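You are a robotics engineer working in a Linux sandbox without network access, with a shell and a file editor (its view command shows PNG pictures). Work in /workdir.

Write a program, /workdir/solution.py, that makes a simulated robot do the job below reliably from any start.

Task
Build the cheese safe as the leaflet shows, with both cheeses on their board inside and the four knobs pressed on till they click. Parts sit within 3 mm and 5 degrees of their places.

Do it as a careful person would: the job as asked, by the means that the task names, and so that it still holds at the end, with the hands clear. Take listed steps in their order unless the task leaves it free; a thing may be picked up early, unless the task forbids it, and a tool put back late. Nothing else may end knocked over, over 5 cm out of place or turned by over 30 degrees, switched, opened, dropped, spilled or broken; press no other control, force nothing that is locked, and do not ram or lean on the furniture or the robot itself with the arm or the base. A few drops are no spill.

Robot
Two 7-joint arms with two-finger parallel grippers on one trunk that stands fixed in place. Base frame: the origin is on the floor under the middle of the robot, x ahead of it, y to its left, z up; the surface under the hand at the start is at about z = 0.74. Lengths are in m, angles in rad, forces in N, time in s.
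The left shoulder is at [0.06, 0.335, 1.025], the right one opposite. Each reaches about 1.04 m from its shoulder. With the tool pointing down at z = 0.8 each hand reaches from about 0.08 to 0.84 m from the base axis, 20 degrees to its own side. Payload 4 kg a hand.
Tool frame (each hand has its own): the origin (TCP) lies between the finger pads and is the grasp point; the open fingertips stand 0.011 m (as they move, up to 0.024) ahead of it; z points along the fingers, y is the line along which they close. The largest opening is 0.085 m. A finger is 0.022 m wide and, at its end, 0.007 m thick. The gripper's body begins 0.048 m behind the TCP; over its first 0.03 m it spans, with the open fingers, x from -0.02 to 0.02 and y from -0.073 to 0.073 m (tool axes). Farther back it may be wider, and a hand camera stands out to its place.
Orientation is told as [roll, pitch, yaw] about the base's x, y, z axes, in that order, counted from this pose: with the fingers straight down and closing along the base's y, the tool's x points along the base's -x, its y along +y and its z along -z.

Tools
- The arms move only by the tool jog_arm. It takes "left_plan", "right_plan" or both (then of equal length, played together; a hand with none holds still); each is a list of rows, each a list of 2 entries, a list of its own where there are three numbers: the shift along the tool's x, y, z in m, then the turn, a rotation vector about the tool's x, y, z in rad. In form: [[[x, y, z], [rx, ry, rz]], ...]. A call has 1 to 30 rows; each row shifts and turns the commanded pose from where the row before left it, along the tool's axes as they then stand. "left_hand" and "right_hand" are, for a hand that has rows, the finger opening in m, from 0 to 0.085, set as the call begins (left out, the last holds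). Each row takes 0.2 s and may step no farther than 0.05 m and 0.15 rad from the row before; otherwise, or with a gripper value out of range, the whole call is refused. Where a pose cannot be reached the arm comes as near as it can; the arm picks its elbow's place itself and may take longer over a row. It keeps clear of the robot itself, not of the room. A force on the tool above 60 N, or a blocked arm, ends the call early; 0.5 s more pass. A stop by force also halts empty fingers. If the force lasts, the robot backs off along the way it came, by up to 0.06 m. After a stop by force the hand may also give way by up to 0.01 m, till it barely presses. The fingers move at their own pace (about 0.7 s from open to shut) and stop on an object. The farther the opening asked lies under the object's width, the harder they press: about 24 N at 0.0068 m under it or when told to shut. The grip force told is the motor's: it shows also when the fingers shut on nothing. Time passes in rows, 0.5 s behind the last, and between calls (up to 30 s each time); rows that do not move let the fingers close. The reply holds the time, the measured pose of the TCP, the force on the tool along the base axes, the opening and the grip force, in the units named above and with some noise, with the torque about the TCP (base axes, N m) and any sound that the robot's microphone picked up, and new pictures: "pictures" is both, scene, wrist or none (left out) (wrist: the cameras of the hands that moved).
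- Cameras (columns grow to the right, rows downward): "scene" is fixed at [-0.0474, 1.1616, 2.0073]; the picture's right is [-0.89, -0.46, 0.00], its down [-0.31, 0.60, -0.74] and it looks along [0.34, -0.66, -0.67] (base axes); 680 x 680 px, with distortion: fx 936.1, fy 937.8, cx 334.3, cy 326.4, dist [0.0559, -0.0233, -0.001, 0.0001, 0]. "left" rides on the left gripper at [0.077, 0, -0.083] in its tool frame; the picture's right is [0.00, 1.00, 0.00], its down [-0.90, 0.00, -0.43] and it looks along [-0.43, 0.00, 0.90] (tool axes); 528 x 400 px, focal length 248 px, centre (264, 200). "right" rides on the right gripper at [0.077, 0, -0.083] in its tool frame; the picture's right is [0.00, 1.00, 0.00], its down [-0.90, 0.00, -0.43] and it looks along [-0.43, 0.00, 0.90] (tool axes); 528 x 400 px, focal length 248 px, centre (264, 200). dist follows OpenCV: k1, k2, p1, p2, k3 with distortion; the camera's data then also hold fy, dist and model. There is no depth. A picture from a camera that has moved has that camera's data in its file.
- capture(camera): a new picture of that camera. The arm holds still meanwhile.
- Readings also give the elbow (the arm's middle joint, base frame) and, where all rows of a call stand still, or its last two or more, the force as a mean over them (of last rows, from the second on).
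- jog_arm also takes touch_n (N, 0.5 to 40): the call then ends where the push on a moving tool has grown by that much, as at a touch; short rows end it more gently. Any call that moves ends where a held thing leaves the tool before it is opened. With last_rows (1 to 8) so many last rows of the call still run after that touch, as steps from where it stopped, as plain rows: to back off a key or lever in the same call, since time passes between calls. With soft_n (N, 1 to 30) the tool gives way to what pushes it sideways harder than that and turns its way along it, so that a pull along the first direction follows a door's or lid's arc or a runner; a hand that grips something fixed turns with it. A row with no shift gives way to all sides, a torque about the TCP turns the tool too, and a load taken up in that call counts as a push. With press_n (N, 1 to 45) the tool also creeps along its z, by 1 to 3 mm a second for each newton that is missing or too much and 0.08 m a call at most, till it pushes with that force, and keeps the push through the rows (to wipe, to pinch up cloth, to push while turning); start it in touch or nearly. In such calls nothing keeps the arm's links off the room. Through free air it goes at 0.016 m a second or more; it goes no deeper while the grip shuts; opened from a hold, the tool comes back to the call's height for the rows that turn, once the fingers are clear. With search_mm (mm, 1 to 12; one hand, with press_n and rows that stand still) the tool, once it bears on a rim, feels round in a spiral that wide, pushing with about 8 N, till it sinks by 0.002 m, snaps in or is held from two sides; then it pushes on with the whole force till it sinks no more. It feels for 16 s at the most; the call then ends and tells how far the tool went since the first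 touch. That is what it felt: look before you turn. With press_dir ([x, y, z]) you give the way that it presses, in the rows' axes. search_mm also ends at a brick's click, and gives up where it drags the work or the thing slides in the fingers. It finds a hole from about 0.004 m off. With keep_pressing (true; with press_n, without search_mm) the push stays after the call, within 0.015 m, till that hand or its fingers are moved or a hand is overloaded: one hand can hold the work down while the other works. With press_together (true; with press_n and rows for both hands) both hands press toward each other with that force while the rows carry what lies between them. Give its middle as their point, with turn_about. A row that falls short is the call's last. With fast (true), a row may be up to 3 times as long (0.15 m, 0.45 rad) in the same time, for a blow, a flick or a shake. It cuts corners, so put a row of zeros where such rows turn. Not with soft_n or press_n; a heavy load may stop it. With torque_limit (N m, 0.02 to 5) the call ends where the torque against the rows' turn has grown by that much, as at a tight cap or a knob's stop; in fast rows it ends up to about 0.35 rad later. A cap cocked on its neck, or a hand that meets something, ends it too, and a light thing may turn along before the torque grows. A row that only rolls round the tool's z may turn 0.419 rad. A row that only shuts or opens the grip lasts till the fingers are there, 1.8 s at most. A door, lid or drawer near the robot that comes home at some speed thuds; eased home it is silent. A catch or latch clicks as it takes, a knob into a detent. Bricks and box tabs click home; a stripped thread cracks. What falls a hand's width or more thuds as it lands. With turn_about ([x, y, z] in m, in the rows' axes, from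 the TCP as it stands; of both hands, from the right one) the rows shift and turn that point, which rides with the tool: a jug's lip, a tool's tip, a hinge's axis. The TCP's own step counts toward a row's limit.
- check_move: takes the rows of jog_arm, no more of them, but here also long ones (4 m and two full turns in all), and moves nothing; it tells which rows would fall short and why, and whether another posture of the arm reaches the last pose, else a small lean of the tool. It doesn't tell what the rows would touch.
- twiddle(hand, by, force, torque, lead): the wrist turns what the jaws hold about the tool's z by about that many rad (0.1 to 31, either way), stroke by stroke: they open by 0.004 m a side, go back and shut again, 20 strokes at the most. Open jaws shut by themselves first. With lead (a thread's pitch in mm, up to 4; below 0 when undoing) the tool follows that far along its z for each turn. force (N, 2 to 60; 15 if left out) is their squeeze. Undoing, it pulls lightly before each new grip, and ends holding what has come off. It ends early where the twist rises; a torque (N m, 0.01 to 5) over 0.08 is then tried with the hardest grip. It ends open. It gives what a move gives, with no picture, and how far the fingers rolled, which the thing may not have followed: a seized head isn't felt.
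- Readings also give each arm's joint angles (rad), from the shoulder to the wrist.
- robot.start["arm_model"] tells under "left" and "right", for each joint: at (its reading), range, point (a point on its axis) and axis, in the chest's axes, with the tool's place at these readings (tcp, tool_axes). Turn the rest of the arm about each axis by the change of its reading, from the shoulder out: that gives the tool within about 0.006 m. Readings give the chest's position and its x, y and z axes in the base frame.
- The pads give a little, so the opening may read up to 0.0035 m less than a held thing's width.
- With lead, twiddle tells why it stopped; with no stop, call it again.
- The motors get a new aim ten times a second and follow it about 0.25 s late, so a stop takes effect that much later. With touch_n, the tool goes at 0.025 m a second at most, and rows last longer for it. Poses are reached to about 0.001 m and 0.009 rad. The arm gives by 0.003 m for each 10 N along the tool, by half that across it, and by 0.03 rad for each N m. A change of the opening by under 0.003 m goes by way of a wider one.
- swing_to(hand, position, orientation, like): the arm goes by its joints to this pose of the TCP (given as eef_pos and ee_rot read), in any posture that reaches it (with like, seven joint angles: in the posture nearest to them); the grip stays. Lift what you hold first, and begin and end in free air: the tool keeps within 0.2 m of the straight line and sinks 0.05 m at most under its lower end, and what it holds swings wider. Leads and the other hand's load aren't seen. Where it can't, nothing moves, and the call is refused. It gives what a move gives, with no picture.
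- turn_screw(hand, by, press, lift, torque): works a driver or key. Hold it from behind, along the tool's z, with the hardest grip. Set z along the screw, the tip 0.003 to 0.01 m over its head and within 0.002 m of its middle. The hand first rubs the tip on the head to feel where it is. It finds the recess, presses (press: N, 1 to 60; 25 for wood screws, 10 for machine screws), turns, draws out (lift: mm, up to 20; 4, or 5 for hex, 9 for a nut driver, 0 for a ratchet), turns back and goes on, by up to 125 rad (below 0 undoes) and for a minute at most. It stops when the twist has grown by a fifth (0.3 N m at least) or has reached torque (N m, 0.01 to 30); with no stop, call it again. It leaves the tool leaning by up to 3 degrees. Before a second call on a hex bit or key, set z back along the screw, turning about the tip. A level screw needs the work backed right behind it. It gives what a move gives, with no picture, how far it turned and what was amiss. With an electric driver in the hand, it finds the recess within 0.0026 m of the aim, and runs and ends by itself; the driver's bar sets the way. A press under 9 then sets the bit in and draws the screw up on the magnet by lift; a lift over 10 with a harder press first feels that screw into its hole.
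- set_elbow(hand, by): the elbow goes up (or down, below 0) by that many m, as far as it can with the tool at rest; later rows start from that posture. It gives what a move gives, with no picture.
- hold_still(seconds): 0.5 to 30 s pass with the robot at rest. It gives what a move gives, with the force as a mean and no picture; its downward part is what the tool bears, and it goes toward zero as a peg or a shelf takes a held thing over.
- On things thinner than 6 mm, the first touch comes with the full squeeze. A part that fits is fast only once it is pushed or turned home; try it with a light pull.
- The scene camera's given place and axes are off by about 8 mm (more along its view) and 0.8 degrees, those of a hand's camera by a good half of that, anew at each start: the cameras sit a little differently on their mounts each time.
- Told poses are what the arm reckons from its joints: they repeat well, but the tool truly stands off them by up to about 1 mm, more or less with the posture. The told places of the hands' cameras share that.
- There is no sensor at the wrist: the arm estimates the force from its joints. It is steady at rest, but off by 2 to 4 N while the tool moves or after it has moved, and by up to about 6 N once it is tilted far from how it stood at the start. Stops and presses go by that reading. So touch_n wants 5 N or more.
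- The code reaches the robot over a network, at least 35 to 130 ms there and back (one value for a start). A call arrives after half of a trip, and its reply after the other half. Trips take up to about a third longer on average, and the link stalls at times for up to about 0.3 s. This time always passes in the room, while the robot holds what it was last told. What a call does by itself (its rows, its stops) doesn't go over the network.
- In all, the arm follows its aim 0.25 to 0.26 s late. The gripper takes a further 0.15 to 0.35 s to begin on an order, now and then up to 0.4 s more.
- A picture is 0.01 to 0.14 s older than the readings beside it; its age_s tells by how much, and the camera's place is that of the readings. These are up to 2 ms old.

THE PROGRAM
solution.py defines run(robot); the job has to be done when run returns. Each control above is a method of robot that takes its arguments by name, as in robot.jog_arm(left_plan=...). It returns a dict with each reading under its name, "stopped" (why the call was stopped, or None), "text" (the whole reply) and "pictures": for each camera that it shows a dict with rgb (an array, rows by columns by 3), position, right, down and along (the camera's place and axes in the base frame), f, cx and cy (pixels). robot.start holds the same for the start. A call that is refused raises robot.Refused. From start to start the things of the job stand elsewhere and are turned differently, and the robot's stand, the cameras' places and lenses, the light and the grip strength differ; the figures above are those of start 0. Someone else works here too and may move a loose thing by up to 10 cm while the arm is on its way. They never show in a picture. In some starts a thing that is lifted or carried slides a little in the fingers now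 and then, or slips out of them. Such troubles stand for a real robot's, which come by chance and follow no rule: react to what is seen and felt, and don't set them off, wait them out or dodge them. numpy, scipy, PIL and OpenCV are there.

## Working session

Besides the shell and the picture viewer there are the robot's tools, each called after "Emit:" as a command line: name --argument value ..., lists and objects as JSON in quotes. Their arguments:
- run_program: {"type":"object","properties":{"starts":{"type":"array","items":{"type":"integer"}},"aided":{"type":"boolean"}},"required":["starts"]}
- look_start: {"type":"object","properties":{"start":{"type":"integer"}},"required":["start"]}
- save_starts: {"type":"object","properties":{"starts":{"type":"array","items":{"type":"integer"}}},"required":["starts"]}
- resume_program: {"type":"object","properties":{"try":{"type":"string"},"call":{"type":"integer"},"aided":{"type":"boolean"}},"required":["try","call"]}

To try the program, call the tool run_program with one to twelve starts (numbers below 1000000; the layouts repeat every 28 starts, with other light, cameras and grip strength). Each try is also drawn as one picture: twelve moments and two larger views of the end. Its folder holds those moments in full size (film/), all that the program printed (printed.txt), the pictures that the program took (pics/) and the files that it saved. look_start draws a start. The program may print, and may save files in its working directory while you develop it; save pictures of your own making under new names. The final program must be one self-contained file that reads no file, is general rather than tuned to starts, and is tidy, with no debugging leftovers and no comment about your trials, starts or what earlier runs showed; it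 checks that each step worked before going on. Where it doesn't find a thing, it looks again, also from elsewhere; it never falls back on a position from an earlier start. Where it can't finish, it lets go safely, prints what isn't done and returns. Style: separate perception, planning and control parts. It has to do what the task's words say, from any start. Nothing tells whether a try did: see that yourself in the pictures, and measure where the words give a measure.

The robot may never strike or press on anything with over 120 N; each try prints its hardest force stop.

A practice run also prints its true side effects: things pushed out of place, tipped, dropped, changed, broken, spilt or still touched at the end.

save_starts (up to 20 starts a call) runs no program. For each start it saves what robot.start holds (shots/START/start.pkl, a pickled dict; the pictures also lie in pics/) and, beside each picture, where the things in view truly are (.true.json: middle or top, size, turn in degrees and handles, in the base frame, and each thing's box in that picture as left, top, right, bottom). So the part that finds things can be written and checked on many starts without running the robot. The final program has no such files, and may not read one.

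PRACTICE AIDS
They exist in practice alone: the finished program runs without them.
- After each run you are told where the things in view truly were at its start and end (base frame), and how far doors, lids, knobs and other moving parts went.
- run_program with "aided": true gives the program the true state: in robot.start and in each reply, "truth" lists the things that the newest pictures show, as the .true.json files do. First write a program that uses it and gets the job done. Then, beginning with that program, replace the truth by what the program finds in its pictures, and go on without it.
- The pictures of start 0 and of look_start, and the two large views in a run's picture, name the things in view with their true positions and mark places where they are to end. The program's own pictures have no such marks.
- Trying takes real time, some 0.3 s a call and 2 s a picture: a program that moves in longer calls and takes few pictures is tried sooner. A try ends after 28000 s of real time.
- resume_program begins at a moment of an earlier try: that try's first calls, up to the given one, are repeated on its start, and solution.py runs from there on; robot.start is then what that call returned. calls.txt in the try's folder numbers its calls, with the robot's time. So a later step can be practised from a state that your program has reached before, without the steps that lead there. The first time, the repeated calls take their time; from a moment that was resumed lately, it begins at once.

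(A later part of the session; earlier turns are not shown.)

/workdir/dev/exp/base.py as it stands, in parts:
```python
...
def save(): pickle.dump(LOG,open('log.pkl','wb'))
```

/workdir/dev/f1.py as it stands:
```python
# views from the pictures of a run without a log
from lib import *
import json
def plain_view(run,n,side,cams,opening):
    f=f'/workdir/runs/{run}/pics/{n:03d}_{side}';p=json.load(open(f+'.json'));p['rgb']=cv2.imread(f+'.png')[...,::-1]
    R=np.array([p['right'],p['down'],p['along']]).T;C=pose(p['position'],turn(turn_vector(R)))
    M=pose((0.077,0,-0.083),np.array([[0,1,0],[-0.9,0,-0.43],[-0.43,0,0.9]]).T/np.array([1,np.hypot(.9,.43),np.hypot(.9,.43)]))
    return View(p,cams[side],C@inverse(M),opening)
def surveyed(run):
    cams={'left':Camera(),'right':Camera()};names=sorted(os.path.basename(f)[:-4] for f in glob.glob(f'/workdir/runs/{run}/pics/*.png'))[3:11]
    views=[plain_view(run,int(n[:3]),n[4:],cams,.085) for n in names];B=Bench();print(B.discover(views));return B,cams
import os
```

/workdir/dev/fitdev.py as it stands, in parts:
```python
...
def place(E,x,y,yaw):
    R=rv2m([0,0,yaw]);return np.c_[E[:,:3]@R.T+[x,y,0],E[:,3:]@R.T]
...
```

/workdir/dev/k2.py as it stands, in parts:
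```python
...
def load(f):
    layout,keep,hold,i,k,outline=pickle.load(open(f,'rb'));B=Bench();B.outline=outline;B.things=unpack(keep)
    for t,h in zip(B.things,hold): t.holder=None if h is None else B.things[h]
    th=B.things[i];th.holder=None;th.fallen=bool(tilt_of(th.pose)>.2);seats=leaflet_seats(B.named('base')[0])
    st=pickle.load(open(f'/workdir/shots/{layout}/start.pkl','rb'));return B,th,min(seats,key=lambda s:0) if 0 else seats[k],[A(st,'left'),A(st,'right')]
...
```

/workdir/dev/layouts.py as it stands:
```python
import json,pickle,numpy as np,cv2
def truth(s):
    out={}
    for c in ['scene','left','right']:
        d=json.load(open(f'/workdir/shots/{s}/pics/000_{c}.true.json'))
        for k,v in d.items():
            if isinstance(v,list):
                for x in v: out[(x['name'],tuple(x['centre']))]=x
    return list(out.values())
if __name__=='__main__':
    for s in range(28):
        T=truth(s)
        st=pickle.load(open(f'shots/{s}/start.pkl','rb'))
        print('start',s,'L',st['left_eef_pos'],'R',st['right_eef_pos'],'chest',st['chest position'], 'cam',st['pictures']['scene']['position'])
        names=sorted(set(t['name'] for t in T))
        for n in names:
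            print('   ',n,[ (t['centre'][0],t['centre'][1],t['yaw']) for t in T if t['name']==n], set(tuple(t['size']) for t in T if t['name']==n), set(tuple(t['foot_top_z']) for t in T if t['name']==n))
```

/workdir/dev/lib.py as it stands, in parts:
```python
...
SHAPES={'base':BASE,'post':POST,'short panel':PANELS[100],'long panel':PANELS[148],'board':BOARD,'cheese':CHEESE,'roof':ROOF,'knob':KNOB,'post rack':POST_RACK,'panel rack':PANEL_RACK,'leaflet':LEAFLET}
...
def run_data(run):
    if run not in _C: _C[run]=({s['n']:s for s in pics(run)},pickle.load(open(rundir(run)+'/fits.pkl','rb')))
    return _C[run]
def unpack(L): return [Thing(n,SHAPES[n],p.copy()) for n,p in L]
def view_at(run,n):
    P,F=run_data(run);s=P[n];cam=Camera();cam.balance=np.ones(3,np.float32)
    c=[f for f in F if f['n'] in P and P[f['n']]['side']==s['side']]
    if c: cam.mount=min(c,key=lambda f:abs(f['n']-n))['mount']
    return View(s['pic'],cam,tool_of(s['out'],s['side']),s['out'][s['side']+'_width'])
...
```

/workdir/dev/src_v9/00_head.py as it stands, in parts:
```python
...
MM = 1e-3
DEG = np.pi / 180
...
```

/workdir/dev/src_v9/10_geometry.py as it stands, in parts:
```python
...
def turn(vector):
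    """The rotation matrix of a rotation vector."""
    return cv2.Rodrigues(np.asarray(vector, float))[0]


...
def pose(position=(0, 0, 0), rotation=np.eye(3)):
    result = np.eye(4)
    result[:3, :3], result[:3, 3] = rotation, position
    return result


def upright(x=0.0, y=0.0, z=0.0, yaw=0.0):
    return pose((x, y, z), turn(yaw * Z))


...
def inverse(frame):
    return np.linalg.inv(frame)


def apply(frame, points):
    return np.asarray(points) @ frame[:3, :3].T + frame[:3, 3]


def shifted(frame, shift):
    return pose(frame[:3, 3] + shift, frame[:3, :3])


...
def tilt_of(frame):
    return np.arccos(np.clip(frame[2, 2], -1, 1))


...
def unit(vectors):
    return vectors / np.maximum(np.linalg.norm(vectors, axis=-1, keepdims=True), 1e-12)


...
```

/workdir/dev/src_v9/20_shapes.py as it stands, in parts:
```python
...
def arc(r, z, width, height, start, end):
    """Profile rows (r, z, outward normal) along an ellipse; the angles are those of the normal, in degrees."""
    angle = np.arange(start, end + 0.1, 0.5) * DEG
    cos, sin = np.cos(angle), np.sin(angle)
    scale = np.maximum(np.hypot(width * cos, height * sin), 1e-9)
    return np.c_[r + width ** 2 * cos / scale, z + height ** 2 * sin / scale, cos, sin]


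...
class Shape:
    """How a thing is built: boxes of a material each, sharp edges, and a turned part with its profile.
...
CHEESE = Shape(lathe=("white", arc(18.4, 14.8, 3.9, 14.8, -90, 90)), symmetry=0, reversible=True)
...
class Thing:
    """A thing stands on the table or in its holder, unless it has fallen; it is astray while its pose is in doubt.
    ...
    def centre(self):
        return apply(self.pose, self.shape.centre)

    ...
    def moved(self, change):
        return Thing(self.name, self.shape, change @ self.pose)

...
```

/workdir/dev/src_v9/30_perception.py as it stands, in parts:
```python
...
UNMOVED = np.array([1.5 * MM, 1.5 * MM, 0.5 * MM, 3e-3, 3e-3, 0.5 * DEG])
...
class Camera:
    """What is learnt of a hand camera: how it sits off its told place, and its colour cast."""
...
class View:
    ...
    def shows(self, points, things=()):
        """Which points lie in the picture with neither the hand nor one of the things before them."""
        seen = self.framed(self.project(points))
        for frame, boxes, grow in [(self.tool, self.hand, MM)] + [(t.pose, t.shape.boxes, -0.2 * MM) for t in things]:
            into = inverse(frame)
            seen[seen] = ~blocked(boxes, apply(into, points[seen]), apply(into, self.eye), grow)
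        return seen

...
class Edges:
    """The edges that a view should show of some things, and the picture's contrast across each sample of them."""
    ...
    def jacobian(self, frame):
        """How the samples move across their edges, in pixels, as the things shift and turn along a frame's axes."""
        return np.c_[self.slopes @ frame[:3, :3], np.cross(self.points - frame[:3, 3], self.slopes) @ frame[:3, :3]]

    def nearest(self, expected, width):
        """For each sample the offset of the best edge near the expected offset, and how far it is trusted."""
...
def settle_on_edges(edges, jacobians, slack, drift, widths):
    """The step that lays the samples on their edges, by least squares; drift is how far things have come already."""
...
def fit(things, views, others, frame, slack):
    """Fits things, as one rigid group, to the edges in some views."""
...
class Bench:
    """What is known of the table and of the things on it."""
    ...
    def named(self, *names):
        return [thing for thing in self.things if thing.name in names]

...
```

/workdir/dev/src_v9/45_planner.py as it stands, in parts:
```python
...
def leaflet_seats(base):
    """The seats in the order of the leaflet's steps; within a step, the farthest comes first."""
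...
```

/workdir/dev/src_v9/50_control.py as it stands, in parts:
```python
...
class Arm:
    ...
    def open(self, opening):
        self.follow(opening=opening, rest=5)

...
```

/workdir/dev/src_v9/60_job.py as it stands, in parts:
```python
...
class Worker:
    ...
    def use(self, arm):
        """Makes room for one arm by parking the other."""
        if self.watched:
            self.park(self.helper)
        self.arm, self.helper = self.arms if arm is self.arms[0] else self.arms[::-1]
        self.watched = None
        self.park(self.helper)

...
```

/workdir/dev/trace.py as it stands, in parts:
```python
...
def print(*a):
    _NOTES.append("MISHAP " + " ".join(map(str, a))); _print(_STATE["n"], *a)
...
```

```bash
cd /workdir/dev; sed -n 30,60p lib.py; cat > f5.py <<'E'
from lib import *
import matplotlib; matplotlib.use('Agg')
E
python f5.py 2>&1 | tail -1; cat > f5.py <<'E'
# support function of the cheese from silhouettes at true poses
from lib import *
def cases(runs):
    for run in runs:
        P,F=run_data(run)
        for n,s in P.items():
            tr=s['out'].get('truth')
            if not tr or n<19 or n>125: continue
            tr=tr['things'] if isinstance(tr,dict) else tr
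            for t in tr:
                if 'goat' in t['name'] and (t['tilt']<2 or t['tilt']>178):
                    v=view_at(run,n)
                    if np.linalg.norm(v.eye-t['centre'])<.22 and v.shows(np.array([t['centre']]))[0]:
                        yield run,n,v,Thing('cheese',CHEESE,pose(t['centre'],turn(np.pi*X*(t['tilt']>90)))@pose(-15*MM*Z)),t['tilt']>90
if __name__=='__main__':
    rows=[]
    for run,n,v,c,flip in cases(['026_start149','029_start157','034_start192','034_start195','034_start196']):
        e=Edges(v,[c],[],7)
        if len(e.points)<30: continue
        loc=apply(inverse(c.pose),e.points);prof=CHEESE.profile
        k=np.argmin(np.hypot(np.hypot(loc[:,0],loc[:,1])[:,None]-prof[:,0],loc[:,2:]-prof[:,1]),axis=1)
        th=np.arctan2(prof[k,3],prof[k,2]);nrm=np.c_[unit(loc[:,:2])*prof[k,2:3],prof[k,3]]@c.pose[:3,:3].T
        gain=np.sum(e.slopes*nrm,axis=1);off,tr=e.nearest(np.zeros(len(k)),3)
        rows.append(np.c_[np.full(len(k),len(rows)),np.full(len(k),flip),th,off/gain/MM,tr,nrm])
    R=np.vstack(rows);np.save('/tmp/ch.npy',R);print(len(rows),R[:,1].mean())
    bins=np.arange(-90,91,10)
    for flip in (0,1):
        m=(R[:,1]==flip)&(R[:,4]>.45)
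        print(flip,' '.join(f"{a+5}:{np.median(R[m&(R[:,2]/DEG>=a)&(R[:,2]/DEG<a+10),3]):.1f}({(m&(R[:,2]/DEG>=a)&(R[:,2]/DEG<a+10)).sum()})" for a in bins[:-1] if (m&(R[:,2]/DEG>=a)&(R[:,2]/DEG<a+10)).sum()>5))
E
python f5.py
```

```text
    if c: cam.mount=min(c,key=lambda f:abs(f['n']-n))['mount']
    return View(s['pic'],cam,tool_of(s['out'],s['side']),s['out'][s['side']+'_width'])
def fits_at(run,n): return [f for f in run_data(run)[1] if f['n']==n]
def overlay(run,n,scale=2,at=None,half=(132,100),dots=True,gamma=.7,only=None):
    v=view_at(run,n);im=cv2.resize((255*(v.rgb/255)**gamma).astype(np.uint8),None,fx=scale,fy=scale,interpolation=cv2.INTER_CUBIC)
    for i,f in enumerate(fits_at(run,n) if dots else []):
        if only is not None and i not in only: continue
        e=Edges(v,[t.moved(f['change']) for t in unpack(f['things'])],unpack(f['others']),3)
        if not len(e.points): continue
        _,tr=e.nearest(np.zeros(len(e.points)),0.8)
        for u,t in zip(v.project(e.points),tr): cv2.circle(im,tuple(np.round(((u+.5)*scale-.5)*16).astype(int).tolist()),14,(0,255,255) if t>.4 else (255,0,255),-1,cv2.LINE_AA,4)
    if at is not None:
        c=np.clip(np.array(at,int),half,v.size-half);im=im[(c[1]-half[1])*scale:(c[1]+half[1])*scale,(c[0]-half[0])*scale:(c[0]+half[0])*scale]
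    return im
ModuleNotFoundError: No module named 'matplotlib'
117 0.14266102276627388
0 -55:0.3(10) -45:0.1(24) -35:-0.1(88) -25:0.5(377) -15:0.6(819) -5:0.2(1336) 5:-0.1(1338) 15:-0.1(1118) 25:-0.1(930) 35:-0.2(493) 45:-0.2(433) 55:-0.5(66) 65:-0.7(10)
1 -45:0.4(38) -35:0.5(109) -25:0.5(130) -15:0.3(188) -5:-0.3(221) 5:-0.1(207) 15:-0.2(145) 25:-0.8(17)
```

```bash
cd /workdir/dev; cat > f6.py <<'E'
# can the views tell which way up a cheese is?
from f1 import *
NEW=Shape(lathe=("white", arc(19.3,13.5,3.0,13.5,-90,0), arc(18.2,13.5,4.1,16.1,0,90)), symmetry=0)
def both(place,views,slack,others=()):
    out=[]
    for p in (place,place@NEW.flip):
        c=Thing('cheese',NEW,p)
        for _ in range(2):
            f=fit([c],views,others,pose(c.centre),slack);c=c.moved(f.change)
            if slack[2]<MM: c.pose=shifted(c.pose,(apply(place,NEW.centre)-c.centre)*Z)
        out.append(f.support)
    return out
FLAT=np.array([1.5*MM,1.5*MM,.3*MM,3e-3,3e-3,3e-3])
if __name__=='__main__':
    res={0:[],1:[]}
    for run in ['026_start149','029_start157','026_start147','026_start148','026_start142']+[f'034_start{n}' for n in range(192,203)]:
        P,F=run_data(run)
        for n,s in P.items():
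            tr=s['out'].get('truth')
            if not tr or n<19 or n>125: continue
            tr=tr['things'] if isinstance(tr,dict) else tr
            for t in tr:
                if 'goat' in t['name'] and t['tilt'] in (0,180) and round(t['centre'][2],3) in (.755,.793):
                    v=view_at(run,n);d=np.linalg.norm(v.eye-t['centre'])
                    if d<.3 and v.shows(np.array([t['centre']]))[0]:
                        p=pose(np.array(t['centre'])-.2*MM*Z)@pose(-NEW.centre);a,b=both(p,[v],FLAT)
                        if max(a,b)>.5: res[int(t['tilt']>90)].append((d,a-b,t['centre'][2]>.77))
    for k,r in res.items():
        r=np.array(r)
        for lo,hi in ((0,.13),(.13,.18),(.18,.24),(.24,.3)):
            for on in (0,1):
                x=r[(r[:,0]>=lo)&(r[:,0]<hi)&(r[:,2]==on),1]
                if len(x): print('flipped' if k else 'upright',lo,hi,'board' if on else 'table',len(x),np.percentile(x,[0,10,50,90,100]).round(2))
E
python f6.py
```

```text
upright 0 0.13 table 28 [-0.03  0.02  0.07  0.18  0.24]
upright 0 0.13 board 19 [-0.14 -0.05  0.15  0.41  0.43]
upright 0.13 0.18 table 43 [-0.07 -0.01  0.05  0.13  0.26]
upright 0.13 0.18 board 81 [-0.17 -0.02  0.03  0.17  0.32]
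upright 0.18 0.24 table 10 [0.02 0.03 0.04 0.15 0.15]
upright 0.18 0.24 board 137 [-0.04 -0.02  0.03  0.07  0.14]
upright 0.24 0.3 table 27 [-0.01 -0.    0.02  0.06  0.09]
upright 0.24 0.3 board 97 [-0.05 -0.02  0.01  0.05  0.11]
flipped 0 0.13 table 2 [-0.18 -0.17 -0.14 -0.1  -0.1 ]
flipped 0.13 0.18 table 3 [-0.12 -0.11 -0.05 -0.05 -0.05]
flipped 0.13 0.18 board 2 [-0.11 -0.11 -0.1  -0.08 -0.08]
flipped 0.18 0.24 table 2 [-0.14 -0.13 -0.1  -0.07 -0.06]
flipped 0.18 0.24 board 1 [-0.06 -0.06 -0.06 -0.06 -0.06]
flipped 0.24 0.3 board 5 [-0.06 -0.05 -0.02 -0.01 -0.01]
```

```bash
cd /workdir/dev; cat > f7.py <<'E'
from f6 import *
SYM=Shape(lathe=("white", arc(18.7,14.8,3.6,14.8,-90,90)), symmetry=0)
def taper(c,views,slack,others=()):
    """regression coefficient: mm by which the upper rim is wider than the lower"""
    for _ in range(2):
        f=fit([c],views,others,pose(c.centre),slack);c=c.moved(f.change)
    edges=[Edges(v,[c],others,4) for v in views];J=[]
    for e in edges:
        loc=apply(inverse(c.pose),e.points)-c.shape.centre
        out=np.sum(e.slopes*(unit(loc*(X+Y))@c.pose[:3,:3].T),axis=1)
        J.append(np.c_[e.jacobian(pose(c.centre)),out,out*loc[:,2]/.015])
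    if sum(len(e.points) for e in edges)<30: return np.nan,0
    step=settle_on_edges(edges,J,np.r_[slack,.3*MM,1*MM],np.zeros(8),(2,1.5,1,1))
    return step[7]/MM,f.support
def lift(c,views,others=()):
    f=fit([c],views,others,pose(c.centre),FLAT);c2=c.moved(f.change)
    f=fit([c2],views,others,pose(c.centre),np.array([2*MM,2*MM,3*MM,3e-3,3e-3,3e-3]));return (c2.moved(f.change).centre-c.centre)[2]/MM
if __name__=='__main__':
    res={0:[],1:[]}
    for run in ['026_start149','029_start157','026_start147','026_start148','026_start142']+[f'034_start{n}' for n in range(192,203)]:
        P,F=run_data(run)
        for n,s in P.items():
            tr=s['out'].get('truth')
            if not tr or n<19 or n>125: continue
            tr=tr['things'] if isinstance(tr,dict) else tr
            for t in tr:
                if 'goat' in t['name'] and t['tilt'] in (0,180) and round(t['centre'][2],3) in (.755,.793):
                    v=view_at(run,n);d=np.linalg.norm(v.eye-t['centre'])
                    if d<.3 and v.shows(np.array([t['centre']]))[0]:
                        p=pose(np.array(t['centre'])-.2*MM*Z)@pose(-NEW.centre);c=Thing('cheese',SYM,p)
                        a,sup=taper(c,[v],FLAT)
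                        if sup>.5: res[int(t['tilt']>90)].append((d,a,t['centre'][2]>.77,lift(Thing('cheese',NEW,p),[v])))
    for k,r in res.items():
        r=np.array(r)
        for lo,hi in ((0,.13),(.13,.18),(.18,.24),(.24,.3)):
            for on in (0,1):
                x=r[(r[:,0]>=lo)&(r[:,0]<hi)&(r[:,2]==on)]
                if len(x): print('flipped' if k else 'upright',lo,hi,'board' if on else 'table',len(x),np.percentile(x[:,1],[0,10,50,90,100]).round(2),np.percentile(x[:,3],[0,10,50,90,100]).round(1))
E
python f7.py
```

```text
upright 0 0.13 table 28 [-0.39 -0.31 -0.22 -0.15 -0.05] [-1.7 -1.   0.1  0.9  1.3]
upright 0 0.13 board 19 [-0.42 -0.26 -0.1  -0.03  0.01] [-1.4 -1.   0.2  1.3  1.9]
upright 0.13 0.18 table 43 [-0.9  -0.67 -0.31 -0.14  0.27] [-1.9 -1.5 -0.1  0.9  1.3]
upright 0.13 0.18 board 82 [-1.01 -0.51 -0.28 -0.04  0.31] [-2.1 -1.   0.3  1.3  2. ]
upright 0.18 0.24 table 9 [-0.87 -0.74 -0.2   0.1   0.1 ] [-2.3 -2.3 -1.3  0.4  0.6]
upright 0.18 0.24 board 137 [-1.09 -0.56 -0.26 -0.01  0.44] [-3.  -1.3 -0.2  1.   1.5]
upright 0.24 0.3 table 27 [-1.31 -0.9  -0.47 -0.14 -0.07] [-6.5 -5.4 -0.7  0.   0.5]
upright 0.24 0.3 board 97 [-1.63 -0.49 -0.14  0.06  0.29] [-3.9 -1.2 -0.   1.   3. ]
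flipped 0 0.13 table 2 [0.54 0.57 0.69 0.8  0.83] [1.6 1.7 1.8 2.  2. ]
flipped 0.13 0.18 table 3 [-0.29 -0.28 -0.27  0.16  0.27] [1.9 1.9 2.2 2.5 2.5]
flipped 0.13 0.18 board 2 [-0.05  0.    0.2   0.4   0.45] [1.3 1.5 2.2 3.  3.2]
flipped 0.18 0.24 table 2 [0.25 0.28 0.38 0.48 0.51] [1.7 1.9 2.9 4.  4.2]
flipped 0.18 0.24 board 1 [-0.06 -0.06 -0.06 -0.06 -0.06] [2.9 2.9 2.9 2.9 2.9]
flipped 0.24 0.3 board 5 [-0.3  -0.23 -0.03  0.39  0.51] [1.1 1.1 1.6 2.4 2.7]
```

```bash
cd /workdir/dev; cat > f8.py <<'E'
from f7 import *
def stats(c,vs,others):
    a,b=both(c.pose,vs,FLAT,others);return a-b,lift(c,vs,others),taper(Thing('cheese',SYM,c.pose),vs,FLAT,others)[0],max(a,b)
run='035_start204'
things,h,outline,cc=pickle.load(open('/tmp/204.pkl','rb'));B=Bench();B.things=unpack(things);B.height=h;B.outline=outline
cams={k:Camera() for k in cc}
for k in cc: cams[k].mount,cams[k].balance=cc[k]
base=B.named('base')[0];seats=leaflet_seats(base)
board=B.named('board')[0];board.pose=seats[0].goal;board.holder=base;seats[0].part=board
a=Thing('cheese',NEW,upright(.5502,-.4028,h))
for ns in ((62,65,67,72),(75,79,82,87)): print('flipped table',np.round(stats(a,[plain_view(run,n,'right',cams,.085) for n in ns],B.things[:-6]),2))
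for ns in ((131,133,136,140),(161,163,165,170),(191,193,195,200)):
    vs=[plain_view(run,n,'right',cams,.085) for n in ns]
    for s,l in zip(seats[1:3],('upright','flipped')): print(l,'board',np.round(stats(Thing('cheese',NEW,s.goal),vs,[base,board]),2))
R=[]
for d in sorted(glob.glob('/workdir/runs/0[23]*/fits.pkl')):
    run=d.split('/')[3]
    if run[:3] not in ('026','029','032','034'): continue
    for f in pickle.load(open(d,'rb')):
        if f['n']==-1 and len(f['ns'])<=4 and f['ns'][0]<170:
            T=[Thing(b[0],SHAPES[b[0]],b[1]) for b in f['bench'] if not b[4]];vs=[view_at(run,n) for n in f['ns']]
            for t in T:
                if t.name=='cheese' and tilt_of(t.pose)<.1 and np.mean([np.linalg.norm(v.eye-t.centre) for v in vs])<.3:
                    s=stats(Thing('cheese',NEW,t.pose),vs,[o for o in T if o is not t])
                    if s[3]>.55: print(run,f['ns'][0],t.centre.round(3),np.round(s,2))
    _C=globals().get('_C');import lib;lib._C.clear()
E
time python f8.py 2>&1 | head -90
```

```text
flipped table [-0.07  2.32  0.43  0.71]
flipped table [-0.09  2.58  0.69  0.68]
upright board [ 0.05  0.21 -0.12  0.74]
flipped board [-0.19  3.73  0.65  0.67]
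upright board [ 0.04  0.21 -0.27  0.72]
flipped board [-0.18  3.61  0.56  0.66]
upright board [ 0.03  0.34 -0.25  0.76]
flipped board [-0.18  3.81  0.68  0.65]
026_start142 138 [ 0.583 -0.219  0.791] [ 0.07 -0.64 -0.26  0.75]
026_start142 138 [ 0.64  -0.183  0.792] [ 0.07 -0.53 -0.21  0.78]
026_start143 110 [ 0.616 -0.117  0.792] [0.01 0.29 0.08 0.75]
026_start144 77 [ 0.525 -0.031  0.795] [ 0.18 -2.53 -0.63  0.7 ]
026_start144 145 [ 0.456 -0.037  0.792] [ 0.02  0.21 -0.23  0.76]
026_start144 145 [ 0.523 -0.031  0.793] [ 0.03  0.36 -0.29  0.73]
026_start145 100 [ 0.407 -0.137  0.793] [-0.    0.69  0.05  0.75]
026_start145 100 [ 0.474 -0.136  0.793] [-0.01  0.85 -0.16  0.8 ]
026_start150 92 [ 0.545 -0.139  0.792] [ 0.07 -0.22 -0.24  0.76]
026_start150 92 [ 0.604 -0.173  0.792] [ 0.04 -0.14 -0.27  0.81]
026_start150 136 [ 0.545 -0.139  0.792] [ 0.06 -0.11 -0.5   0.79]
026_start150 136 [ 0.603 -0.172  0.792] [ 0.03 -0.08 -0.22  0.81]
026_start151 105 [ 0.509 -0.046  0.793] [ 0.07 -1.   -0.22  0.68]
026_start151 105 [ 0.442 -0.045  0.793] [ 0.   -0.25  0.29  0.67]
029_start153 123 [ 0.573 -0.168  0.793] [ 0.09 -0.95 -0.45  0.86]
029_start155 151 [ 0.573 -0.134  0.792] [-0.04  1.66  0.03  0.81]
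029_start157 120 [ 0.665 -0.196  0.791] [ 0.04 -0.27 -0.25  0.74]
029_start158 137 [ 0.679 -0.035  0.791] [-0.01  0.76 -0.03  0.74]
029_start158 137 [ 0.681 -0.102  0.792] [ 0.03  0.33 -0.07  0.77]
029_start158 147 [ 0.68  -0.102  0.792] [ 0.04  0.22 -0.33  0.74]
029_start160 139 [ 0.583 -0.163  0.792] [ 0.01 -0.26 -0.17  0.69]
029_start160 139 [ 0.615 -0.222  0.792] [ 0.06 -0.53 -0.36  0.71]
032_start177 70 [ 0.615 -0.079  0.794] [ 0.08 -1.03 -0.38  0.73]
real	0m32.345s
user	0m30.917s
sys	0m1.106s
```

```bash
cd /workdir/dev; cat > f9.py <<'E'
from f1 import *
import lib
from scipy.optimize import minimize
run='035_start204'
things,h,outline,cc=pickle.load(open('/tmp/204.pkl','rb'));B=Bench();B.things=unpack(things);B.height=h;B.outline=outline
cams={k:Camera() for k in cc}
for k in cc: cams[k].mount,cams[k].balance=cc[k]
base=B.named('base')[0];seats=leaflet_seats(base)
board=B.named('board')[0];board.pose=seats[0].goal;board.holder=base;seats[0].part=board
pv=lambda ns,op=.085:[plain_view(run,n,'right',cams,op) for n in ns]
SETS=[]
for ns in ((62,65,67,72),(75,79,82,87)): SETS.append((1,upright(.5502,-.4028,h),pv(ns),B.things[:-6]))
SETS.append((1,upright(.5502,-.4028,h),pv((110,112),.0665),[]))
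for ns in ((131,133,136,140),(161,163,165,170)):
    for s,l in zip(seats[1:3],(0,1)): SETS.append((l,s.goal,pv(ns),[base,board]))
SETS.append((0,upright(.5033,-.56,h),pv((50,53),.0665),[]));SETS.append((0,upright(.761,-.5744,h),pv((90,92),.0665),[]))
SETS.append((1,upright(.450,-.018,.74),[view_at('026_start149',n) for n in (82,86,88)],[]))
SETS.append((1,upright(.650,.260,.74),[view_at('029_start157',n) for n in (81,102,104)],[]))
for run2,n0 in (('026_start142',138),('026_start145',100),('029_start155',151),('026_start151',105),('029_start158',137),('026_start143',110)):
    f=[f for f in run_data(run2)[1] if f['n']==-1 and f['ns'][0]==n0][0];T=[Thing(b[0],SHAPES[b[0]],b[1]) for b in f['bench'] if not b[4]];vs=[view_at(run2,n) for n in f['ns']]
    bz=[t for t in T if t.name=='base'][0].pose[2,3]
    for t in T:
        if t.name=='cheese' and t.centre[2]>.785: SETS.append((0,upright(*t.centre[:2],bz+.037),vs,[o for o in T if o is not t]))
FLAT=np.array([1.5*MM,1.5*MM,.2*MM,3e-3,3e-3,3e-3])
def sup(S,place,vs,others,flip,slack=FLAT):
    p=place@S.flip if flip else place
    return fit([Thing('cheese',S,p)],vs,others,p,slack).support
def make(r1,zc,R,r2,H): return Shape(lathe=("white", arc(r1,zc,R-r1,zc,-90,0), arc(r2,zc,R-r2,H-zc,0,90)), symmetry=0)
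if __name__=='__main__':
  for p in [(19.3,13.5,22.3,18.2,29.6),(19.8,13.5,22.3,18.2,29.6),(19.3,11,22.3,18.2,29.6),(19.8,11,22.3,18.2,29.6),(19.8,12,22.3,18.2,30),(19.3,12,22.3,18,30),(20.3,12,22.3,18.4,29.6),(19.3,9,22.3,18.4,29.6)]:
    S=make(*p);r=np.array([(l,sup(S,pl,vs,o,l),sup(S,pl,vs,o,1-l)) for l,pl,vs,o in SETS]);u,f=r[r[:,0]==0],r[r[:,0]==1]
    print(p,'up %.3f flip %.3f'%(u[:,1].mean(),f[:,1].mean()),'margins up',np.sort(u[:,1]-u[:,2]).round(2)[:6],'flip',np.sort(f[:,1]-f[:,2]).round(2))
E
time python f9.py
```

```text
(19.3, 13.5, 22.3, 18.2, 29.6) up 0.728 flip 0.635 margins up [-0.09 -0.07 -0.05 -0.03 -0.02 -0.01] flip [0.07 0.08 0.12 0.12 0.13 0.14 0.15]
(19.8, 13.5, 22.3, 18.2, 29.6) up 0.721 flip 0.689 margins up [-0.12 -0.11 -0.02 -0.02 -0.01 -0.  ] flip [0.1  0.12 0.12 0.16 0.21 0.26 0.27]
(19.3, 11, 22.3, 18.2, 29.6) up 0.716 flip 0.662 margins up [-0.1  -0.1  -0.03 -0.02 -0.01 -0.  ] flip [0.09 0.12 0.13 0.18 0.2  0.21 0.22]
(19.8, 11, 22.3, 18.2, 29.6) up 0.709 flip 0.702 margins up [-0.13 -0.13 -0.04 -0.    0.    0.01] flip [0.14 0.15 0.16 0.21 0.26 0.31 0.32]
(19.8, 12, 22.3, 18.2, 30) up 0.715 flip 0.708 margins up [-0.14 -0.08 -0.    0.02  0.03  0.03] flip [0.11 0.12 0.12 0.14 0.23 0.27 0.27]
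(19.3, 12, 22.3, 18, 30) up 0.723 flip 0.683 margins up [-0.11 -0.09 -0.01 -0.01 -0.    0.01] flip [0.1  0.12 0.13 0.16 0.18 0.21 0.23]
(20.3, 12, 22.3, 18.4, 29.6) up 0.700 flip 0.704 margins up [-0.16 -0.12  0.01  0.02  0.03  0.03] flip [0.1  0.11 0.13 0.15 0.26 0.32 0.33]
(19.3, 9, 22.3, 18.4, 29.6) up 0.704 flip 0.679 margins up [-0.1  -0.09 -0.03 -0.01 -0.01 -0.  ] flip [0.09 0.13 0.13 0.16 0.24 0.27 0.28]
real	0m19.566s
user	0m18.597s
sys	0m1.071s
```

```bash
cd /workdir/dev; cat > f10.py <<'E'
from f9 import *
from f7 import taper,SYM
S=make(19.8,12,22.3,18.2,29.9)
FREE=np.array([1.5*MM,1.5*MM,2*MM,3e-3,3e-3,3e-3]);MID=np.array([1.5*MM,1.5*MM,.5*MM,3e-3,3e-3,3e-3])
for l,pl,vs,o in SETS:
    c=Thing('cheese',S,pl);f=fit([c],vs,o,pl,FREE);li=(c.moved(f.change).centre-c.centre)[2]/MM
    print(l,len(vs),pl[:3,3].round(4),' '.join('%5.2f'%(sup(S,pl,vs,o,1,sl)-sup(S,pl,vs,o,0,sl)) for sl in (FLAT,MID,FREE)),'lift %.1f'%li,'taper %.2f'%taper(Thing('cheese',SYM,pl),vs,FREE,o)[0])
E
python f10.py
```

```text
1 4 [ 0.5502 -0.4028  0.7401]  0.13  0.06  0.03 lift 2.2 taper 0.19
1 4 [ 0.5502 -0.4028  0.7401]  0.15  0.06  0.02 lift 2.5 taper 0.19
1 2 [ 0.5502 -0.4028  0.7401]  0.25  0.23  0.23 lift 1.7 taper 0.85
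0 4 [ 0.6743 -0.1222  0.7772] -0.13 -0.03 -0.02 lift 0.2 taper -0.23
1 4 [ 0.6736 -0.1902  0.7772]  0.27  0.09  0.01 lift 3.7 taper 0.16
0 4 [ 0.6743 -0.1222  0.7772] -0.15 -0.06 -0.05 lift 0.2 taper -0.54
1 4 [ 0.6736 -0.1902  0.7772]  0.27  0.07  0.01 lift 3.6 taper 0.31
0 2 [ 0.5033 -0.56    0.7401] -0.18 -0.06 -0.04 lift -0.4 taper -0.33
0 2 [ 0.761  -0.5744  0.7401] -0.16 -0.06 -0.05 lift -0.4 taper -0.48
1 3 [ 0.45  -0.018  0.74 ]  0.11  0.10  0.10 lift 1.6 taper 0.73
1 3 [0.65 0.26 0.74]  0.11  0.09  0.07 lift 2.0 taper 0.50
0 3 [ 0.5827 -0.219   0.7761] -0.19 -0.03  0.03 lift -0.2 taper -0.34
0 3 [ 0.6399 -0.1831  0.7761] -0.12 -0.01  0.04 lift 0.4 taper -0.05
0 3 [ 0.4069 -0.1375  0.7776] -0.01  0.01 -0.00 lift 0.9 taper -0.09
0 3 [ 0.4743 -0.1362  0.7776] -0.00 -0.00  0.02 lift 1.1 taper -0.57
0 4 [ 0.5055 -0.132   0.7763]  0.14  0.06  0.03 lift 2.4 taper -0.29
0 4 [ 0.5732 -0.1343  0.7763]  0.09  0.01 -0.03 lift 2.1 taper -0.58
0 3 [ 0.5087 -0.0455  0.778 ] -0.10 -0.01  0.04 lift -0.5 taper 0.12
0 3 [ 0.4422 -0.0449  0.778 ] -0.01  0.05  0.09 lift -0.0 taper 0.78
0 4 [ 0.6789 -0.0352  0.7763] -0.02 -0.01 -0.01 lift 0.9 taper -0.18
0 4 [ 0.6805 -0.1017  0.7763] -0.02 -0.02 -0.01 lift 1.0 taper -0.12
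0 3 [ 0.6184 -0.184   0.7775] -0.10  0.00  0.01 lift 0.2 taper -0.25
0 3 [ 0.6159 -0.1174  0.7775] -0.07 -0.01  0.04 lift 0.3 taper 0.18
```

```bash
cd /workdir/dev; grep -h "FOUND cheese" ../runs/026_start149/notes.txt ../runs/029_start157/notes.txt ../runs/026_start140/notes.txt | head; cat > f11.py <<'E'
# grasp-level views of cheeses
from f9 import *
import re
D=[]
for d in sorted(glob.glob('/workdir/runs/0[23]*/fits.pkl')):
    run=d.split('/')[3]
    if run[:3] not in ('025','026','029','032','034'): continue
    P,F=run_data(run);last=None
    for f in F:
        if f['n']>0 and f['n']<140 and f['things'][0][0]=='cheese' and len(f['things'])==1 and f['slack'][5]<.02 and f['slack'][0]>1.2*MM and f['n'] in P:
            o=P[f['n']]['out'];s=P[f['n']]['side'];p=f['change']@f['things'][0][1]
            if abs(o[s+'_width']-.0665)<.004 and np.linalg.norm(np.array(o[s+'_eef_pos'])-p[:3,3])<.025 and tilt_of(p)<.1:
                hover=max(n for n in P if n<f['n']);fl=(run,f['n']) in (('026_start149',88),('029_start157',104))
                D.append((int(fl),p,[view_at(run,hover),view_at(run,f['n'])],unpack(f['others']),run,f['n']))
    lib._C.clear()
D.append((1,upright(.5502,-.4028,h),pv((110,112),.0665),[],'204',112))
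for ns in ((143,145),(173,175),(204,206)): D.append((1,upright(.6739,-.1895,.7772),pv(ns,.0665),[base,board],'204',ns[1]))
for ns,p in (((50,53),upright(.5033,-.56,h)),((90,92),upright(.761,-.5744,h))): D.append((0,p,pv(ns,.0665),[],'204',ns[1]))
print(len(D),[d[4:] for d in D if d[0]])
FREE=np.array([1.5*MM,1.5*MM,2*MM,3e-3,3e-3,3e-3])
for p in [(19.8,12,22.3,18.2,29.9),(19.8,13.5,22.3,18.2,29.6),(19.5,12,22.3,18.3,29.7),(19.3,12,22.3,18,30)]:
    S=make(*p)
    for name,sl in (('unmoved',UNMOVED),('free',FREE)):
      for k in (0,1):
        r=np.array([(l,sup(S,pl,vs[k:],o,0,sl),sup(S,pl,vs[k:],o,1,sl)) for l,pl,vs,o,*_ in D]);u,f=r[r[:,0]==0],r[r[:,0]==1]
        print(p,name,k,'up %.3f flip %.3f'%(u[:,1].mean(),f[:,2].mean()),'up',np.percentile(u[:,2]-u[:,1],[50,90,97,100]).round(2),'flip',np.sort(f[:,2]-f[:,1]).round(2))
r=np.array([sup(CHEESE,pl,vs,o,0,UNMOVED) for l,pl,vs,o,*_ in D if not l]);print('old',r.mean())
E
time python f11.py
```

```text
FOUND cheese True [ 0.539 -0.572  0.756] tilt 0 fallen False holder None
FOUND cheese True [ 0.544 -0.565  0.76 ] tilt 79 fallen True holder None
FOUND cheese True [ 0.614 -0.079  0.795] tilt 2 fallen False holder base
FOUND cheese False [ 0.608 -0.147  0.793] tilt 0 fallen False holder base
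FOUND cheese False [ 0.615 -0.08   0.796] tilt 2 fallen False holder base
FOUND cheese False [ 0.615 -0.08   0.796] tilt 2 fallen False holder base
FOUND cheese False [ 0.615 -0.08   0.796] tilt 2 fallen False holder base
FOUND cheese True [ 0.728 -0.515  0.76 ] tilt 74 fallen True holder None
FOUND cheese True [ 0.597 -0.2    0.794] tilt 2 fallen False holder base
FOUND cheese False [ 0.621 -0.418  0.756] tilt 0 fallen False holder None
43 [('029_start157', 104), ('204', 112), ('204', 145), ('204', 175), ('204', 206)]
(19.8, 12, 22.3, 18.2, 29.9) unmoved 0 up 0.735 flip 0.800 up [-0.06 -0.03 -0.02 -0.01] flip [0.08 0.14 0.17 0.2  0.23]
(19.8, 12, 22.3, 18.2, 29.9) unmoved 1 up 0.748 flip 0.815 up [-0.06 -0.03 -0.01 -0.01] flip [0.2  0.23 0.3  0.3  0.33]
(19.8, 12, 22.3, 18.2, 29.9) free 0 up 0.735 flip 0.803 up [-0.04 -0.01  0.01  0.01] flip [0.09 0.13 0.14 0.16 0.23]
(19.8, 12, 22.3, 18.2, 29.9) free 1 up 0.748 flip 0.829 up [-0.03  0.    0.01  0.02] flip [0.16 0.18 0.19 0.23 0.24]
(19.8, 13.5, 22.3, 18.2, 29.6) unmoved 0 up 0.753 flip 0.792 up [-0.04 -0.03 -0.02  0.01] flip [0.05 0.14 0.14 0.15 0.19]
(19.8, 13.5, 22.3, 18.2, 29.6) unmoved 1 up 0.782 flip 0.790 up [-0.05 -0.01  0.01  0.01] flip [0.09 0.2  0.21 0.23 0.25]
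(19.8, 13.5, 22.3, 18.2, 29.6) free 0 up 0.754 flip 0.796 up [-0.04 -0.01 -0.    0.01] flip [0.04 0.1  0.1  0.11 0.17]
(19.8, 13.5, 22.3, 18.2, 29.6) free 1 up 0.782 flip 0.825 up [-0.03 -0.    0.01  0.01] flip [0.09 0.13 0.13 0.16 0.26]
(19.5, 12, 22.3, 18.3, 29.7) unmoved 0 up 0.755 flip 0.792 up [-0.06 -0.04 -0.03 -0.01] flip [0.08 0.13 0.15 0.18 0.19]
(19.5, 12, 22.3, 18.3, 29.7) unmoved 1 up 0.778 flip 0.814 up [-0.07 -0.04 -0.03 -0.02] flip [0.16 0.22 0.25 0.25 0.29]
(19.5, 12, 22.3, 18.3, 29.7) free 0 up 0.755 flip 0.798 up [-0.05 -0.03 -0.02 -0.01] flip [0.08 0.11 0.12 0.14 0.19]
(19.5, 12, 22.3, 18.3, 29.7) free 1 up 0.777 flip 0.837 up [-0.05 -0.02 -0.02 -0.01] flip [0.15 0.16 0.19 0.2  0.29]
(19.3, 12, 22.3, 18, 30) unmoved 0 up 0.756 flip 0.790 up [-0.06 -0.04 -0.03 -0.02] flip [0.09 0.14 0.15 0.18 0.21]
(19.3, 12, 22.3, 18, 30) unmoved 1 up 0.776 flip 0.814 up [-0.08 -0.05 -0.03 -0.02] flip [0.18 0.21 0.24 0.27 0.32]
(19.3, 12, 22.3, 18, 30) free 0 up 0.756 flip 0.800 up [-0.05 -0.03 -0.02 -0.01] flip [0.09 0.12 0.13 0.15 0.19]
(19.3, 12, 22.3, 18, 30) free 1 up 0.777 flip 0.838 up [-0.07 -0.04 -0.03 -0.  ] flip [0.15 0.19 0.2  0.22 0.26]
old 0.7535679416474632
real	1m13.964s
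user	1m10.571s
sys	0m2.511s
```

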